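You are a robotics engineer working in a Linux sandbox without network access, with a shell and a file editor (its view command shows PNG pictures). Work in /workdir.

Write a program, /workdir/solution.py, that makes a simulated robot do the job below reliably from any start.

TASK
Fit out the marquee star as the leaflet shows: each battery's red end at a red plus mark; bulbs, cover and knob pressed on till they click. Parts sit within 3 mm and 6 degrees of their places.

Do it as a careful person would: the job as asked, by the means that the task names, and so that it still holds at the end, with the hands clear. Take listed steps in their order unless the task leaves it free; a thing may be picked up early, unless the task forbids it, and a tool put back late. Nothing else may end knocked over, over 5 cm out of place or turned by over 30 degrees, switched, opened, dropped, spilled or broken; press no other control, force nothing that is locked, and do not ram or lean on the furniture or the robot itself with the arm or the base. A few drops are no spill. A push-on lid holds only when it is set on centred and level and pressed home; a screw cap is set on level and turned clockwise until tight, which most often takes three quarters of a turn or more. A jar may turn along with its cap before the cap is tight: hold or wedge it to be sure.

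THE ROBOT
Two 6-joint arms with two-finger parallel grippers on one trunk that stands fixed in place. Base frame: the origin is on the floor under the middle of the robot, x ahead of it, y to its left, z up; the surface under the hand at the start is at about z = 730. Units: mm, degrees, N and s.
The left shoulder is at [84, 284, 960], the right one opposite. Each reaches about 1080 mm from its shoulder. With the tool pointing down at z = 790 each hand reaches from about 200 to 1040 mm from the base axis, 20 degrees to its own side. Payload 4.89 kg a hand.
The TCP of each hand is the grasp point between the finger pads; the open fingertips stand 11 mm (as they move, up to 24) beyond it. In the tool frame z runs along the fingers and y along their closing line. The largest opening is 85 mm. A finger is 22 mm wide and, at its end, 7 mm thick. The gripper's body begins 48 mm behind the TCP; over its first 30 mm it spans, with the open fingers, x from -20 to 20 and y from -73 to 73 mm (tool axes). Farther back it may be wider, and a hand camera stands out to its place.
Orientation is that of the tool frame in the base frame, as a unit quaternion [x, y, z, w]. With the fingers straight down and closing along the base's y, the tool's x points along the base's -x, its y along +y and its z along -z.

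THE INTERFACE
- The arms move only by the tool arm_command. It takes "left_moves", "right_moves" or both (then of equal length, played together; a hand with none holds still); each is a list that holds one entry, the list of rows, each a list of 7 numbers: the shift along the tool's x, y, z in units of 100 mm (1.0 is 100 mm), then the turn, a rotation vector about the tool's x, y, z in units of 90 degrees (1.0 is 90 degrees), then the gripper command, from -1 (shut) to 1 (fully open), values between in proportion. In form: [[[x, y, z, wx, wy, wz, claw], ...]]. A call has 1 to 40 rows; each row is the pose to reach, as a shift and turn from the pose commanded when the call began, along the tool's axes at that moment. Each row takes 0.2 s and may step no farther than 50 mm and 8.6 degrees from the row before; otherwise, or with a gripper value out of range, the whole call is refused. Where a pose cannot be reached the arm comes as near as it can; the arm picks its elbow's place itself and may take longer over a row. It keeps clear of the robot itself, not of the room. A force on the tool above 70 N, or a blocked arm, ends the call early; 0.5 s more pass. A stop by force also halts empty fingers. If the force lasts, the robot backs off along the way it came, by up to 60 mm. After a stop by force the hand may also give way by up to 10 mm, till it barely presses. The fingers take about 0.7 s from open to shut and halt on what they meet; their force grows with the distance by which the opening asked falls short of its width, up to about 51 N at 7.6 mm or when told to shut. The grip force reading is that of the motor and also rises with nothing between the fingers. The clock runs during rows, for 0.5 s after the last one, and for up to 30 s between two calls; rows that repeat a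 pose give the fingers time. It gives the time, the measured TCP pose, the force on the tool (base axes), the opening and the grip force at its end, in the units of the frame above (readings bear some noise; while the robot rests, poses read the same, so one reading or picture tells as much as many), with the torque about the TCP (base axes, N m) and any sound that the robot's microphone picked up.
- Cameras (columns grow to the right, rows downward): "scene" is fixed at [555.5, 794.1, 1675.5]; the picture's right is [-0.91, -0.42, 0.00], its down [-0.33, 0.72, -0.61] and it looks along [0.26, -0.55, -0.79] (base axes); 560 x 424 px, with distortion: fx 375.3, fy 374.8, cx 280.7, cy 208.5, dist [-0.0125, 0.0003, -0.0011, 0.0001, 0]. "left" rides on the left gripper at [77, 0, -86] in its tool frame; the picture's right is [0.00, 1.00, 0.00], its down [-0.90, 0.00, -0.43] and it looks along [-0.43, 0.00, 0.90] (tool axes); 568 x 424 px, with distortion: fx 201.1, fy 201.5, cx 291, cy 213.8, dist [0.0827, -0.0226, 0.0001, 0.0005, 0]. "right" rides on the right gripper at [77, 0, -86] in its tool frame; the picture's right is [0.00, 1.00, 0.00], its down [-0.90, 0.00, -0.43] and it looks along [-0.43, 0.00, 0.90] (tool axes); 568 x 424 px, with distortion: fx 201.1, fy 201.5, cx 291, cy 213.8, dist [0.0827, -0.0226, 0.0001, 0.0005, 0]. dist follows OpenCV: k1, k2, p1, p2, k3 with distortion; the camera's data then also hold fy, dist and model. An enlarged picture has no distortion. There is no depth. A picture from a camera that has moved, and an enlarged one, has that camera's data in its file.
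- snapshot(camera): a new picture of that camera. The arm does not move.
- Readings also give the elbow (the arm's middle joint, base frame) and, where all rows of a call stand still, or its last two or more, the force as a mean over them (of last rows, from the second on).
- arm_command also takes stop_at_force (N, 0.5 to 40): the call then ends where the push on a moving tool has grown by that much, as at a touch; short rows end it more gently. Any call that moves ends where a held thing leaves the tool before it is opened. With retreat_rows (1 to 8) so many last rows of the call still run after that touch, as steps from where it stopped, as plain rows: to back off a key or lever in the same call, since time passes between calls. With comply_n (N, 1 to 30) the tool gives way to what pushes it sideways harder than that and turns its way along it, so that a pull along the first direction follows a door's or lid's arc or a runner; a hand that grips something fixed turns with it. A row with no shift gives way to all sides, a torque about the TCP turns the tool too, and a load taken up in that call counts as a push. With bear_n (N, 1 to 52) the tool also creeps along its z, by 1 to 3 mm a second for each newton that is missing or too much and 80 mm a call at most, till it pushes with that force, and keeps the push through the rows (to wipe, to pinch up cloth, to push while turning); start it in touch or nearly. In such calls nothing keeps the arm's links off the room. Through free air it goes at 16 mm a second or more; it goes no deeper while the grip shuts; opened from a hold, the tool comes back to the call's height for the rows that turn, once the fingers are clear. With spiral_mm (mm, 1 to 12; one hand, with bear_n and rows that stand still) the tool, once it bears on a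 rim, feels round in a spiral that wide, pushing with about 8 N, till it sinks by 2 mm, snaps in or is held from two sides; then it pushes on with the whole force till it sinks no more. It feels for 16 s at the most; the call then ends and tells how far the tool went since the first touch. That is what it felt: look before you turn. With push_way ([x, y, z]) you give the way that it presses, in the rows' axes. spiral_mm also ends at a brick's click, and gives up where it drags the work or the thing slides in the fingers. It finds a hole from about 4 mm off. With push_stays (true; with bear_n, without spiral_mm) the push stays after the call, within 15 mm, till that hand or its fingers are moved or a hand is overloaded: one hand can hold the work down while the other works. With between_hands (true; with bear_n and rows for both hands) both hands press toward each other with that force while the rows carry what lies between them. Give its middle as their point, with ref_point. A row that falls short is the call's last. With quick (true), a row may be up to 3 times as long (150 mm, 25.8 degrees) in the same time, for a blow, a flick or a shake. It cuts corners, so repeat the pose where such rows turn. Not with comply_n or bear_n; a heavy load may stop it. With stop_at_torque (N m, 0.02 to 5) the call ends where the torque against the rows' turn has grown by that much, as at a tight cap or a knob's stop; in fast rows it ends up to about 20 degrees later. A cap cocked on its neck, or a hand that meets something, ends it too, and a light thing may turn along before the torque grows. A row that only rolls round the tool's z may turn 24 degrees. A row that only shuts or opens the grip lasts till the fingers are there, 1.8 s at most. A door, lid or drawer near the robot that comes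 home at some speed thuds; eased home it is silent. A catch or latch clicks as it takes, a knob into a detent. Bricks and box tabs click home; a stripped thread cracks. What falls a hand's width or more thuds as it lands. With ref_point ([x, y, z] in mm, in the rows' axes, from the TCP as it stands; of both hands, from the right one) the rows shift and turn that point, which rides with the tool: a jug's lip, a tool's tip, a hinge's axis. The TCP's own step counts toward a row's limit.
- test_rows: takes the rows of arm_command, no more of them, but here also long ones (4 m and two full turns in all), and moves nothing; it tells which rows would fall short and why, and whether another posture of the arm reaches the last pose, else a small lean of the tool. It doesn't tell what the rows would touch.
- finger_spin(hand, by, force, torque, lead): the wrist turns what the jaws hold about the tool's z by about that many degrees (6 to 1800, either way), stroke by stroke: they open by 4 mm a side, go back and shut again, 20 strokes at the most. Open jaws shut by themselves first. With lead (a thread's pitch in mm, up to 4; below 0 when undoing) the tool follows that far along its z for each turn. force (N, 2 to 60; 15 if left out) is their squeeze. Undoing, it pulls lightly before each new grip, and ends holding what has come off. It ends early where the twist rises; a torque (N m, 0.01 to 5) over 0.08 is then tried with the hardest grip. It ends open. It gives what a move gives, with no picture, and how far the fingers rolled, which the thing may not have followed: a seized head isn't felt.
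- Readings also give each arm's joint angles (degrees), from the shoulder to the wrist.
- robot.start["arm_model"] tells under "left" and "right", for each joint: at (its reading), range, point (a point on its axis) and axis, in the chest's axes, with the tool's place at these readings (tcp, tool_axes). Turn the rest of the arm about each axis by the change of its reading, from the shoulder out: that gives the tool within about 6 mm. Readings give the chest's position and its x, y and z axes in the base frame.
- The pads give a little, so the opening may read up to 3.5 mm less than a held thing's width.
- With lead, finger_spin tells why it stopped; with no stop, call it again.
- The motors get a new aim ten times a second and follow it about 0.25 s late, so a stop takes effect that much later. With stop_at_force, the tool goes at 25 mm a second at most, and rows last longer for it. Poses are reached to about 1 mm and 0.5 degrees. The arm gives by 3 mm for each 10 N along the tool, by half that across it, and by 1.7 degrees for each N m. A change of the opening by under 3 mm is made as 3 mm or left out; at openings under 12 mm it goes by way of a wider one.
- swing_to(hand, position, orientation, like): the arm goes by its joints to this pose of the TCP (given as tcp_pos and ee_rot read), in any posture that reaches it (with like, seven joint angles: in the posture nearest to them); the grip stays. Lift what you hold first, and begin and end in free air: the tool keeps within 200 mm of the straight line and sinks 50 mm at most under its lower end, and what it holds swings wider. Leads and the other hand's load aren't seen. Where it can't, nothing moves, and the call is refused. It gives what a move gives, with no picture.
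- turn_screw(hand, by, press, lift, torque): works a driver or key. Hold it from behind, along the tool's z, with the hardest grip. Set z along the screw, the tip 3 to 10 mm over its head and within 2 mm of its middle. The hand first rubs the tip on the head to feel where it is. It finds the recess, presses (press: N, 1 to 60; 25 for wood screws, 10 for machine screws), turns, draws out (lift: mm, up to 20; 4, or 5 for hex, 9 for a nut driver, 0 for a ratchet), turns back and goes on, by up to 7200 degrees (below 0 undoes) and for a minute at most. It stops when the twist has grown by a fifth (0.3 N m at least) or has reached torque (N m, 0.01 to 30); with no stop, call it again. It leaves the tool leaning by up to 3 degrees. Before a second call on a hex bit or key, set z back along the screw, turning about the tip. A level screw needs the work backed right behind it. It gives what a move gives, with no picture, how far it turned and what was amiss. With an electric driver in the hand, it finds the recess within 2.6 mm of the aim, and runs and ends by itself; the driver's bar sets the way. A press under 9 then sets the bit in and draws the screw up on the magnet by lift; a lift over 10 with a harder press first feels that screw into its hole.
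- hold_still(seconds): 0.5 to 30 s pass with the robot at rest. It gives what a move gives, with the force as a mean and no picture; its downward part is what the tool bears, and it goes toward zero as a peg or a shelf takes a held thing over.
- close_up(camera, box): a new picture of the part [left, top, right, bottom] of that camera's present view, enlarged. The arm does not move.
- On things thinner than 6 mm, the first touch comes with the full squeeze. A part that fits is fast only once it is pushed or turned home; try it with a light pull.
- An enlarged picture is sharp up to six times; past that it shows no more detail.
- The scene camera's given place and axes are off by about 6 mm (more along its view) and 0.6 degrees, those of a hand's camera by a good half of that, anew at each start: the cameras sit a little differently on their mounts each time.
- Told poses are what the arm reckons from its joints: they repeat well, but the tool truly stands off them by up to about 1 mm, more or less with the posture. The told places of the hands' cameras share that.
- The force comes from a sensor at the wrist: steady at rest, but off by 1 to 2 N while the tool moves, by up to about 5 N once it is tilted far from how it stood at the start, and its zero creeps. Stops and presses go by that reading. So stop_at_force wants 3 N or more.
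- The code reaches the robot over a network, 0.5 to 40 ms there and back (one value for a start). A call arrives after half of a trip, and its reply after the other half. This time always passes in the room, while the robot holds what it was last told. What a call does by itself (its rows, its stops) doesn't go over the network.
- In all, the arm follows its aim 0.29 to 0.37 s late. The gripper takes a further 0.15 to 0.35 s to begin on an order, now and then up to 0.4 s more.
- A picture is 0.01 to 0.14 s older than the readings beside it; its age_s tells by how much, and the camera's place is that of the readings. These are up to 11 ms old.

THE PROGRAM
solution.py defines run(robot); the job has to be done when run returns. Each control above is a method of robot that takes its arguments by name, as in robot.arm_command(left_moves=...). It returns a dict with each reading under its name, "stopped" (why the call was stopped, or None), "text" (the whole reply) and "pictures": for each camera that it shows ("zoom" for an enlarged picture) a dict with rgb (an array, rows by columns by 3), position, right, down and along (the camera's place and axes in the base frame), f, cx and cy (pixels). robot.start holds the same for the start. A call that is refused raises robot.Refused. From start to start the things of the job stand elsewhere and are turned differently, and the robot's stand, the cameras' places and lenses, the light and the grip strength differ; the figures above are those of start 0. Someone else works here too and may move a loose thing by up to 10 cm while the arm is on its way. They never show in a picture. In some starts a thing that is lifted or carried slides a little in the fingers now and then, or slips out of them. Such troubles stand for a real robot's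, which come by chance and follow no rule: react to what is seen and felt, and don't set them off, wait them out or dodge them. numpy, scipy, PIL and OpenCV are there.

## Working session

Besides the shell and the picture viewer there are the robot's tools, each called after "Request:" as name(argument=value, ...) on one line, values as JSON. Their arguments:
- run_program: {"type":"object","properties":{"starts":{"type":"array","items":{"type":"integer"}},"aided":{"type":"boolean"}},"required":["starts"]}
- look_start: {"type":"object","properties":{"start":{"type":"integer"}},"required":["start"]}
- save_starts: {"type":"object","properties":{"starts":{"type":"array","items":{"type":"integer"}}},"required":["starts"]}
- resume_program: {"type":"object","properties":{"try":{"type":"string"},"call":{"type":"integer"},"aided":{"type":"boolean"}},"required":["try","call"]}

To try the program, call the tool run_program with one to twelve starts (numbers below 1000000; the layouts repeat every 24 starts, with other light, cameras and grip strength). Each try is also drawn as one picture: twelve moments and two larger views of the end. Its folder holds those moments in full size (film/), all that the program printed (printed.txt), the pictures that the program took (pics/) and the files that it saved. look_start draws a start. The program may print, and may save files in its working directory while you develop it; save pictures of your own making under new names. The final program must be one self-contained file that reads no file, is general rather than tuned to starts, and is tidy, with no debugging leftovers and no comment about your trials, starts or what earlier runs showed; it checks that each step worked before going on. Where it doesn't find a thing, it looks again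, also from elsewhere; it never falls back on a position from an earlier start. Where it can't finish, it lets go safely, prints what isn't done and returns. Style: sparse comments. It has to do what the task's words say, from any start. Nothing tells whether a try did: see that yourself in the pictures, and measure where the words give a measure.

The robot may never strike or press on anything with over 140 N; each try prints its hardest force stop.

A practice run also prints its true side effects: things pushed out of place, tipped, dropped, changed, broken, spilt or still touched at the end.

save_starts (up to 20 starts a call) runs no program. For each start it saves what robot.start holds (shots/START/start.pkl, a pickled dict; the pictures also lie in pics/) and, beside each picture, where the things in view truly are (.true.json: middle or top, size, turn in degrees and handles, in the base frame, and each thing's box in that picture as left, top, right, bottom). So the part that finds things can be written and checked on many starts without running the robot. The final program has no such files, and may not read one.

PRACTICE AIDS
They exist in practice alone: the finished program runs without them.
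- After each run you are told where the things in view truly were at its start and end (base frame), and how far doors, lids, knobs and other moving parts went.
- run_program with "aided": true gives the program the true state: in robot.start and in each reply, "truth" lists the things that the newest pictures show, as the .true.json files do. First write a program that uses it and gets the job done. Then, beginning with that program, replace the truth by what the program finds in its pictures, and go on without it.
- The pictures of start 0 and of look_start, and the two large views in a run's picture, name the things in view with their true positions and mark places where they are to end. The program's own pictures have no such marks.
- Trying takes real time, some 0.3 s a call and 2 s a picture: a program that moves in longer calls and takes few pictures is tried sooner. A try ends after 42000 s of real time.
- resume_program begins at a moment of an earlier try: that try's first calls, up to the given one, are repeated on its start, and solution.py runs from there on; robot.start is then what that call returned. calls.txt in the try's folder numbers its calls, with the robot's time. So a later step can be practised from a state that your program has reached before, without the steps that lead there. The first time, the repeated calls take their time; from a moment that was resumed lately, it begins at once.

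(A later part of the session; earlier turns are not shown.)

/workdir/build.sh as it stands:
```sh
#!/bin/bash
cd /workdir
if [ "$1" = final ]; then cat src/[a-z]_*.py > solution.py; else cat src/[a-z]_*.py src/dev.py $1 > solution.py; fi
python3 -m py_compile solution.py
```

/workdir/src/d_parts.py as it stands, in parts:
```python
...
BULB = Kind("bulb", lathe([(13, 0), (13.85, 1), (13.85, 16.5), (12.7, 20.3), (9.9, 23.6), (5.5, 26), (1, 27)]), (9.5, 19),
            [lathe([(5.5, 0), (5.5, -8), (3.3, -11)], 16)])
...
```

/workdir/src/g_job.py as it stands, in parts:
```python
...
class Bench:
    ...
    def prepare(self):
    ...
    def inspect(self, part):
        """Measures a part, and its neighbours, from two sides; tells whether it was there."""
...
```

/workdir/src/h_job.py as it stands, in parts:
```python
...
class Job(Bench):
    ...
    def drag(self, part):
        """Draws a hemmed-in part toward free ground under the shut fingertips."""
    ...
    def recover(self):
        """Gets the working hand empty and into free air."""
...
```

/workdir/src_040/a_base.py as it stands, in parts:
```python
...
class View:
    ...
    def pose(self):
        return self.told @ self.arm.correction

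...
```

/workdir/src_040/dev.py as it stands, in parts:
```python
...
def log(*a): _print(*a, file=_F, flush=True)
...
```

```bash
cd /workdir && for s in 32 33; do grep -A7 "choose_askew\|  drag" runs/042_start$s/log.txt | grep -v "^--\|set_in\|track\|choose_rest\|34\.[0-9]\] F\|24\.[0-9]\] F\|33\.[0-9]\] F\|23\.[0-9]\] F" | sed 's/np.float64//g; s/array//' | cut -c1-150; echo; done
```

```text
  choose_askew v21 ('right', ([ 0.43,  0.51, -0.74]), 'askew', (48.5), (34.6))
    [51] pick [0.4 0.  0.6] F[ 1.3 -3.5  2.2] 
  pick v22 [-0.4 -0.3 -0.2] 95.9 32.7
  check_hold v23 [-3.6 -0.1  7.1  0.   8.8 -0. ] 78.0 32.7
    [57] lay_down [0.6 0.4 6.3] F[ 2.5 -3.4  3.4] 
  choose_askew v30 ('left', ([ 0.,  0., -1.]), 'askew', (63.9), (37.1))
    [94] pick [ 0.1  0.1 -0.3] F[ 0.7 -0.2  0.1] 
  pick v31 [ 0.1 -0.2 -0. ] 100.0 37.3
  check_hold v32 [-0.   0.   0.4 -0.  -0.5  0. ] 87.5 37.3
    [100] lay_down [0.3 0.  6.2] F[-0.3 -0.1  0.8] 
    [101] lay_down [ 0.3 -0.1  0.9] F[-0.1  0.2  2. ] 
  choose_askew v44 ('right', ([ 0.63,  0.23, -0.74]), 'askew', (42.7), (33.2))
    [160] pick [ 0.8  0.3 33. ] F[-0.3 -1.5  1.4] 
    [163] pick [0.4 0.6 0.1] F[-0.2 -1.5  0.8] 
  pick v45 [1.  0.1 0.1] 96.0 32.3
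  check_hold v46 [-0.   0.   0.3 -0.   0.6  0. ] 87.6 32.3
    [169] lay_down [ 0.1 -0.8  5.7] F[ 3.3 -3.1  3.3] 
  choose_askew v55 ('right', ([ 0.63, -0.23, -0.74]), 'askew', (37.4), (32.8))
    [214] pick [ 0.5  0.3 -0.8] F[-1.6  0.9 -1.7] 
  pick v56 [ 0.7 -0.2 -0. ] 100.0 32.7
    [218] lay_down [ 0.2  0.4 24. ] F[ 2.6 -2.8  3.4] 
  check_hold v57 [-0.1  0.1 -0.1 -0.   0.2 -0. ] 90.4 32.7
    [220] lay_down [0.4 0.3 5.7] F[ 2.6 -3.3  3. ] 
  choose_askew v68 ('right', ([ 0.52, -0.09, -0.85]), 'askew', (-52.0), (35.4))
    [265] pick [ 0.5 -0.4 -0.1] F[-0.9  0.8 -0.8] 
  pick v69 [-0.1  0.2  0. ] 100.0 32.3
  check_hold v70 [-0.9  0.1  1.9 -0.  -1.4  0. ] 77.4 32.3
    [271] lay_down [-0.2 -0.1  5.9] F[ 1.3 -2.3  1.8] 
    [272] lay_down [-0.4 -0.2 -0.7] F[ 1.4 -1.7  3.1] 
  choose_askew v84 ('right', ([-0.  , -0.67, -0.74]), 'askew', (-30.2), (32.6))
  pick v85 [0. 0. 0.] 0.0 41.9
  !! [319 v85] outer red bulb: it is not where it was
  sight_star v86 True [-1.5  0.8 -1.2 -0.2] 78.4 [912.47   6.81 728.84] -2.81704800417869
  choose_pick v89 [ 811. -306.  754.] [-0.38  0.92 -0.  ] ('right', False, ([-0.,  0., -1.]), (-2.5), (11.0))
    [333] pick [-0.1 -0.6 -0.3] F[0.  0.4 0.5] 
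  pick v90 [-0.5 -0.2 -0. ] 100.0 38.0
  choose_askew v98 ('left', ([ 0.53,  0.  , -0.85]), 'askew', (-54.1), (35.8))
    [380] pick [-0.1 -0.2  0.2] F[0.5 0.4 0.3] 
  pick v99 [ 0.  0. -0.] 98.6 36.0
  check_hold v100 [-0.1  0.1  0.1 -0.   0.4  0. ] 87.7 36.0
    [386] lay_down [ 0.1 -1.   6.1] F[0.1 0.1 2.2] 
  choose_askew v112 ('left', ([ 0.33,  0.58, -0.74]), 'askew', (60.2), (36.6))
    [444] pick [-0.6 -0.4  0. ] F[0.8 1.1 0.2] 
  pick v113 [-0.3 -0.6 -0.2] 95.9 32.0
  check_hold v114 [-2.7 -0.   3.8  0.  -0.8 -0. ] 54.4 32.0
    [450] lay_down [-0.1  0.   5.6] F[0.6 0.  2.6] 
    [451] lay_down [-0.2  0.1  0.7] F[ 0.2 -0.3  3.1] 
  choose_askew v125 ('left', ([ 0.63,  0.23, -0.74]), 'askew', (-42.3), (33.0))
    [496] pick [-0.1  0.  -0.7] F[0.4 0.7 0.3] 
  pick v126 [-0.   0.4  0.1] 100.0 33.3
  check_hold v127 [ 0.6 -0.1  0.5 -0.  -0.4 -0. ] 91.7 33.3
    [502] lay_down [0.  0.6 6.9] F[ 0.3 -0.6  3.6] 

  choose_askew v21 ('right', ([ 0.51, -0.43, -0.74]), 'askew', (49.2), (34.8))
    [50] pick [-0.2 -0.6  0.2] F[0.9 0.  1.3] 
  pick v22 [-0.4  0.   0. ] 100.0 32.8
  check_hold v23 [-0.6 -0.  -0.  -0.  -0.3  0. ] 85.8 32.8
    [56] lay_down [-0.4  0.   5.3] F[ 0.6 -0.2 -0.6] 
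    [57] lay_down [-0.  -0.4 -0.3] F[ 0.6 -0.1  0.1] 
  choose_askew v34 ('right', ([-0., -0., -1.]), 'askew', (63.8), (37.1))
    [100] pick [0.1 0.2 0.4] F[ 0.4 -0.1  0.1] 
  pick v35 [ 0.1  0.3 -0. ] 72.6 37.1
  check_hold v36 [ -0.5   0.1   2.3   0.  -39.4  -0. ] 100.0 37.1
    [106] lay_down [-0.3  0.4  5.8] F[-0.2  0.   0.5] 
    [107] lay_down [ 0.4 -0.2 -0.7] F[ 0.5 -0.2  0.9] 
  choose_askew v47 ('left', ([ 0.51, -0.43, -0.74]), 'askew', (-44.8), (33.7))
    [165] pick [-0.1  0.1  0.1] F[-1.4 -4.  -1.1] 
  pick v48 [ 0.7 -0.4  0. ] 91.8 32.4
    [169] lay_down [-0.5  0.  24. ] F[-0.6 -1.9 -3.3] 
  check_hold v49 [-0.1  0.   0.1  0.   0.4 -0. ] 88.5 32.4
    [171] lay_down [0.6 0.3 5.9] F[-0.7 -1.5 -2.8] 
  choose_askew v61 ('right', ([ 0.63,  0.23, -0.74]), 'askew', (26.3), (32.3))
    [233] pick [0.5 0.1 0.5] F[ 0.7 -0.8  0.5] 
  pick v62 [ 0.4 -0.  -0. ] 81.0 31.2
    [237] lay_down [ 0.1  0.6 24. ] F[ 0.2  0.6 -0.7] 
  check_hold v63 [-2.3  0.   2.5  0.  -5.4  0. ] 87.7 31.2
    [239] lay_down [-0.1 -0.2  6.1] F[ 0.3  0.5 -0.6] 
  choose_askew v70 ('left', ([ 0.  ,  0.67, -0.74]), 'askew', (58.1), (36.4))
    [278] pick [0.3 0.  0.3] F[ 1.7  2.4 -2.1] 
  pick v71 [ 0.1 -0.2 -0.1] 97.3 35.9
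  check_hold v72 [-0.1 -0.1  0.2  0.   0.   0. ] 83.3 35.9
    [284] lay_down [ 0.3 -0.4  5.9] F[-0.1 -1.7 -3.2] 
    [285] lay_down [ 0.6 -0.3 -0.3] F[-0.1 -1.8 -2.5] 
  choose_askew v79 ('left', ([ 0.66,  0.12, -0.74]), 'askew', (36.0), (32.8))
    [318] pick [ 0.3  0.  -0.4] F[-0.4 -2.4 -3.2] 
  pick v80 [-0.5  0.3 -0.2] 100.0 32.4
  check_hold v81 [-0.1  0.1  0.5  0.  -0.3  0. ] 92.9 32.4
    [324] lay_down [-0.9  0.3  5.7] F[ 0.4  0.  -3.6] 
    [325] lay_down [ 0.2 -0.  -0.4] F[ 0.2 -0.5 -2.5] 
  choose_askew v88 ('left', ([ 0.51, -0.43, -0.74]), 'askew', (-45.5), (33.9))
    [359] pick [0.1 0.4 0.1] F[-0.7 -4.5 -1.6] 
  pick v89 [-0.2  0.7 -0.2] 100.0 33.5
  check_hold v90 [-0.1  0.1  0.2  0.   0.3 -0. ] 92.9 33.5
    [365] lay_down [ 0.3 -0.3  6.4] F[-0.4 -2.6 -3.3] 
    [366] lay_down [-0.2  0.2  0.1] F[-0.4 -2.4 -3. ] 
  choose_askew v97 ('right', ([ 0.58,  0.33, -0.74]), 'askew', (65.6), (37.3))
    [404] pick [0.2 0.2 0.5] F[ 0.6 -0.7  0.2] 
  pick v98 [ 0.1 -0.3 -0.1] 95.9 37.1
  check_hold v99 [-1.4 -0.1  2.9  0.  -1.8  0. ] 84.5 37.1
    [410] lay_down [ 0.1 -0.6  5.4] F[-0.1  0.4 -0.8] 
  choose_askew v106 ('left', ([ 0.66,  0.12, -0.74]), 'askew', (-50.1), (35.0))
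    [450] pick [0.6 0.5 0.2] F[-0.5 -2.4 -3. ] 
  pick v107 [ 0.2 -0.2  0. ] 100.0 32.8
  check_hold v108 [-4.3  0.   5.3  0.   4.9  0. ] 83.1 32.8
    [456] lay_down [-0.2  0.2  5.7] F[ 0.2 -1.9  1.2] 
  choose_askew v115 ('right', ([ 0.63,  0.23, -0.74]), 'askew', (21.8), (31.8))
    [495] pick [ 0.1  0.4 -0.2] F[ 1.4 -0.8  0.2] 
  pick v116 [-0.5 -0.1 -0.2] 92.8 30.8
  check_hold v117 [ 0.2  0.2  0.7  0.  -0.5  0. ] 94.5 30.8
    [501] lay_down [0.1 0.2 6.2] F[0.7 0.3 1.1] 
    [502] lay_down [-0.   0.1  0.3] F[-0.1  0.2  1.7] 
```

```bash
cd /workdir && cat > exp/drag.py <<'EOF'

def _w2(self):
    self.prepare()
    for part in [p for p in self.parts if p.kind is BULB and p.rating>-1.5]:
        try:
            if part in self.parts and self.inspect(part) and abs(part.pose.z[2])<0.7:
                for k in range(2):
                    at,z=part.at,part.pose.z; self.drag(part); way=part.drags[-1][1]; tz=self.busy.pose.z
                    if not self.inspect(part): break
                    d=part.at-at; log('DRAG',at.round(),'axis.way %.2f'%(z@way),'tool',tz,'way',way[:2],'along %.1f across %.1f'%(d@way,np.cross(way,d)[2]))
        except Trouble as e: log('TR',e); self.recover()
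Job.work=_w2
EOF
./build.sh exp/drag.py
```

```text
(no output)
```

Request:
run_program(starts=[32,33])

```text
start 32: the program ran to its end; ended at 546 s after 271 calls; force stops 0; side effects: none; picture: runs/043_start32/film.png
truly, at the start (base frame, mm): marquee star middle [899.0, 7.0, 747.0], turned -93.0 degrees; star battery middle [779.0, -235.0, 750.0], turned -94.0 degrees; star battery middle [773.0, -340.0, 750.0], turned -94.0 degrees; marquee bulb middle [891.0, -465.0, 744.0], turned 92.0 degrees; marquee bulb middle [936.0, 305.0, 754.0], turned -89.0 degrees; marquee bulb middle [908.0, -362.0, 753.0], turned -49.0 degrees; marquee bulb middle [977.0, 434.0, 753.0], turned -91.0 degrees; marquee bulb middle [1023.0, -158.0, 744.0], turned 66.0 degrees; marquee bulb middle [885.0, 310.0, 758.0], turned -90.0 degrees; marquee bulb middle [837.0, -370.0, 753.0], turned -150.0 degrees; marquee bulb middle [718.0, 217.0, 744.0], turned 68.0 degrees; marquee bulb middle [1084.0, -325.0, 744.0], turned -148.0 degrees; marquee bulb middle [885.0, 235.0, 758.0], turned -90.0 degrees; marquee bulb middle [1046.0, 207.0, 744.0], turned 35.0 degrees; battery cover middle [793.0, 377.0, 748.0], turned 50.0 degrees; dimmer knob middle [715.0, 279.0, 741.0], turned -97.0 degrees
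truly, at the end (base frame, mm): marquee star middle [899.0, 7.0, 747.0], turned -93.0 degrees; star battery middle [779.0, -235.0, 750.0], turned -94.0 degrees; star battery middle [773.0, -340.0, 750.0], turned -94.0 degrees; marquee bulb middle [856.0, -470.0, 744.0], turned 91.0 degrees; marquee bulb middle [936.0, 333.0, 754.0], turned 133.0 degrees; marquee bulb middle [893.0, -343.0, 753.0], turned 130.0 degrees; marquee bulb middle [704.0, 558.0, 744.0], turned 164.0 degrees; marquee bulb middle [1033.0, -149.0, 744.0], turned 66.0 degrees; marquee bulb middle [885.0, 310.0, 758.0], turned -90.0 degrees; marquee bulb middle [803.0, -390.0, 753.0], turned 30.0 degrees; marquee bulb middle [700.0, 224.0, 744.0], turned 70.0 degrees; marquee bulb middle [1086.0, -312.0, 745.0], turned -129.0 degrees; marquee bulb middle [885.0, 235.0, 758.0], turned -90.0 degrees; marquee bulb middle [1050.0, 231.0, 744.0], turned 41.0 degrees; battery cover middle [793.0, 377.0, 748.0], turned 50.0 degrees; dimmer knob middle [715.0, 279.0, 741.0], turned -97.0 degrees
not done: middle yellow bulb, inner red bulb, inner blue bulb, inner orange bulb, inner pu
real 713 cpu 56 views 75

start 33: the program ran to its end; ended at 469 s after 247 calls; force stops 0; side effects: none; picture: runs/043_start33/film.png
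truly, at the start (base frame, mm): marquee star middle [830.0, 111.0, 747.0], turned -87.0 degrees; star battery middle [722.0, -174.0, 750.0], turned -85.0 degrees; star battery middle [732.0, -278.0, 750.0], turned -85.0 degrees; marquee bulb middle [782.0, -340.0, 753.0], turned 99.0 degrees; marquee bulb middle [874.0, 475.0, 753.0], turned 137.0 degrees; marquee bulb middle [768.0, -239.0, 753.0], turned 132.0 degrees; marquee bulb middle [1108.0, 374.0, 744.0], turned 150.0 degrees; marquee bulb middle [1012.0, -129.0, 744.0], turned -175.0 degrees; marquee bulb middle [785.0, 356.0, 753.0], turned -84.0 degrees; marquee bulb middle [837.0, -226.0, 754.0], turned 95.0 degrees; marquee bulb middle [808.0, 537.0, 753.0], turned -123.0 degrees; marquee bulb middle [970.0, -300.0, 744.0], turned 137.0 degrees; marquee bulb middle [835.0, 335.0, 758.0], turned -90.0 degrees; marquee bulb middle [1008.0, 300.0, 744.0], turned -85.0 degrees; battery cover middle [721.0, 426.0, 748.0], turned -17.0 degrees; dimmer knob middle [672.0, 289.0, 739.0], turned -132.0 degrees
truly, at the end (base frame, mm): marquee star middle [830.0, 111.0, 747.0], turned -87.0 degrees; star battery middle [722.0, -173.0, 750.0], turned -85.0 degrees; star battery middle [732.0, -278.0, 750.0], turned -85.0 degrees; marquee bulb middle [781.0, -343.0, 753.0], turned 83.0 degrees; marquee bulb middle [882.0, 435.0, 753.0], turned -72.0 degrees; marquee bulb middle [797.0, -308.0, 753.0], turned -40.0 degrees; marquee bulb middle [1108.0, 374.0, 744.0], turned 150.0 degrees; marquee bulb middle [1006.0, -147.0, 744.0], turned -174.0 degrees; marquee bulb middle [786.0, 350.0, 753.0], turned -85.0 degrees; marquee bulb middle [839.0, -205.0, 753.0], turned 95.0 degrees; marquee bulb middle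 [804.0, 529.0, 753.0], turned -125.0 degrees; marquee bulb middle [986.0, -291.0, 748.0], turned 95.0 degrees; marquee bulb middle [835.0, 335.0, 758.0], turned -90.0 degrees; marquee bulb middle [1010.0, 322.0, 744.0], turned -91.0 degrees; battery cover middle [721.0, 426.0, 748.0], turned -17.0 degrees; dimmer knob middle [672.0, 289.0, 739.0], turned -132.0 degrees
not done: middle yellow bulb, inner red bulb, inner blue bulb, inner orange bulb, inner pu
real 688 cpu 51 views 72
```

```bash
cd /workdir && grep -h "DRAG\|TR \|FAILED" runs/043_*/log.txt
```

```text
DRAG [ 887. -464.  744.] axis.way 0.98 tool [ 0.  0. -1.] way [-0.97 -0.26] along 18.8 across 0.1
DRAG [ 869. -469.  744.] axis.way 1.00 tool [ 0.    0.01 -1.  ] way [-1.  0.] along 17.8 across 0.5
DRAG [ 836. -365.  753.] axis.way 0.25 tool [-0. -0. -1.] way [-0.97 -0.26] along 16.6 across 4.3
DRAG [ 821. -374.  753.] axis.way 0.24 tool [ 0. -0. -1.] way [-0.97 -0.26] along 21.7 across 6.0
DRAG [932. 305. 752.] axis.way 0.43 tool [ 0.01 -0.   -1.  ] way [-0.5   0.87] along 13.7 across -9.2
DRAG [933. 322. 754.] axis.way 0.24 tool [ 0.  0. -1.] way [-0.5   0.87] along 9.0 across -3.1
DRAG [1050.  203.  744.] axis.way -0.81 tool [ 0.71 -0.   -0.7 ] way [0. 1.] along 8.9 across 10.9
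DRAG [1039.  211.  744.] axis.way -0.40 tool [ 0.57  0.   -0.82] way [0.5  0.87] along 20.9 across -5.4
DRAG [1018. -155.  745.] axis.way 0.80 tool [ 0.49  0.28 -0.82] way [-0.5   0.87] along 8.4 across -2.0
  inspect v53 FAILED ('orange',) [1006. -144.  743.]
  inspect v57 FAILED ('purple',) [964. 439. 753.]
DRAG [1081. -321.  745.] axis.way 0.53 tool [ 0.71  0.   -0.71] way [-1.  0.] along -0.9 across -11.5
DRAG [1082. -309.  744.] axis.way 0.85 tool [ 0.71  0.   -0.71] way [-1.  0.] along -0.4 across -0.2
DRAG [724. 215. 744.] axis.way -0.92 tool [-0. -0. -1.] way [-0.71  0.71] along 20.6 across 0.9
DRAG [709. 229. 743.] axis.way 0.39 tool [ 0.01  0.   -1.  ] way [-0. -1.] along 6.8 across -2.8
DRAG [ 906. -366.  753.] axis.way 0.74 tool [ 0.  0. -1.] way [-1.  0.] along 3.8 across -4.7
DRAG [ 902. -361.  753.] axis.way 0.89 tool [ 0. -0. -1.] way [-0.97 -0.26] along 7.8 across -17.0
DRAG [ 787. -339.  753.] axis.way -0.99 tool [ 0.  0. -1.] way [-1.  0.] along 0.4 across 8.2
DRAG [ 787. -348.  753.] axis.way -1.00 tool [-0.    0.01 -1.  ] way [-1.  0.] along 0.2 across -3.3
DRAG [ 843. -226.  754.] axis.way 0.44 tool [-0.   -0.01 -1.  ] way [ 0.5  -0.87] along 0.7 across 4.4
DRAG [ 847. -225.  752.] axis.way 0.22 tool [ 0.  0. -1.] way [0.26 0.97] along 16.7 across 6.7
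DRAG [878. 479. 753.] axis.way -0.72 tool [ 0.01 -0.   -1.  ] way [-0. -1.] along -13.7 across 0.3
DRAG [878. 493. 753.] axis.way 0.23 tool [ 0. -0. -1.] way [0. 1.] along -56.6 across -9.6
DRAG [780. 355. 754.] axis.way 0.99 tool [-0.  0. -1.] way [-1.  0.] along -0.6 across 0.7
DRAG [780. 354. 754.] axis.way 0.78 tool [ 0.   -0.01 -1.  ] way [-0.71 -0.71] along 3.3 across 4.3
DRAG [1003.  299.  743.] axis.way -0.06 tool [ 0.42 -0.   -0.91] way [0. 1.] along -6.3 across -1.2
DRAG [1004.  293.  744.] axis.way 0.05 tool [ 0.42 -0.   -0.91] way [0. 1.] along 28.7 across -0.9
DRAG [1012. -124.  743.] axis.way -0.14 tool [ 0.5   0.29 -0.82] way [-0.97 -0.26] along -4.0 across 2.7
DRAG [1016. -126.  744.] axis.way -0.80 tool [ 0.5   0.28 -0.82] way [-0.5  -0.87] along 20.2 across -1.0
DRAG [ 974. -296.  743.] axis.way 0.69 tool [ 0.26 -0.   -0.97] way [1. 0.] along 8.3 across 0.4
DRAG [ 983. -296.  743.] axis.way 0.91 tool [ 0.26 -0.   -0.97] way [0.5  0.87] along 8.6 across -1.7
  inspect v66 FAILED ('green',) [ 771. -237.  751.]
DRAG [804. 539. 753.] axis.way 0.69 tool [ 0.  0. -1.] way [-0.97 -0.26] along 5.7 across -3.8
DRAG [797. 541. 753.] axis.way 0.71 tool [ 0.  0. -1.] way [-0.97 -0.26] along 0.7 across 9.2
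```

```bash
cd /workdir && cat build.sh && ./build.sh final && wc solution.py && ls && awk 'length>135' solution.py | wc -l
```

```text
#!/bin/bash
cd /workdir
if [ "$1" = final ]; then cat src/[a-z]_*.py > solution.py; else cat src/[a-z]_*.py src/dev.py $1 > solution.py; fi
python3 -m py_compile solution.py
 1840 10901 88850 solution.py
__pycache__
bench.py
bench.sh
build.sh
e1.py
exp
exp1.py
exp2.py
exp3.py
lf.py
lib0.py
mc.py
mont.py
near.py
notes_eval.py
off.py
pics
portho.py
psheet.py
py
resume.txt
runs
sheet.py
shots
solution.py
src
src_034
src_039
src_040
src_old1
start0
sub.py
sumry.py
t1.py
tmp
zs2.py
zs3.py
zstat.py
0
```

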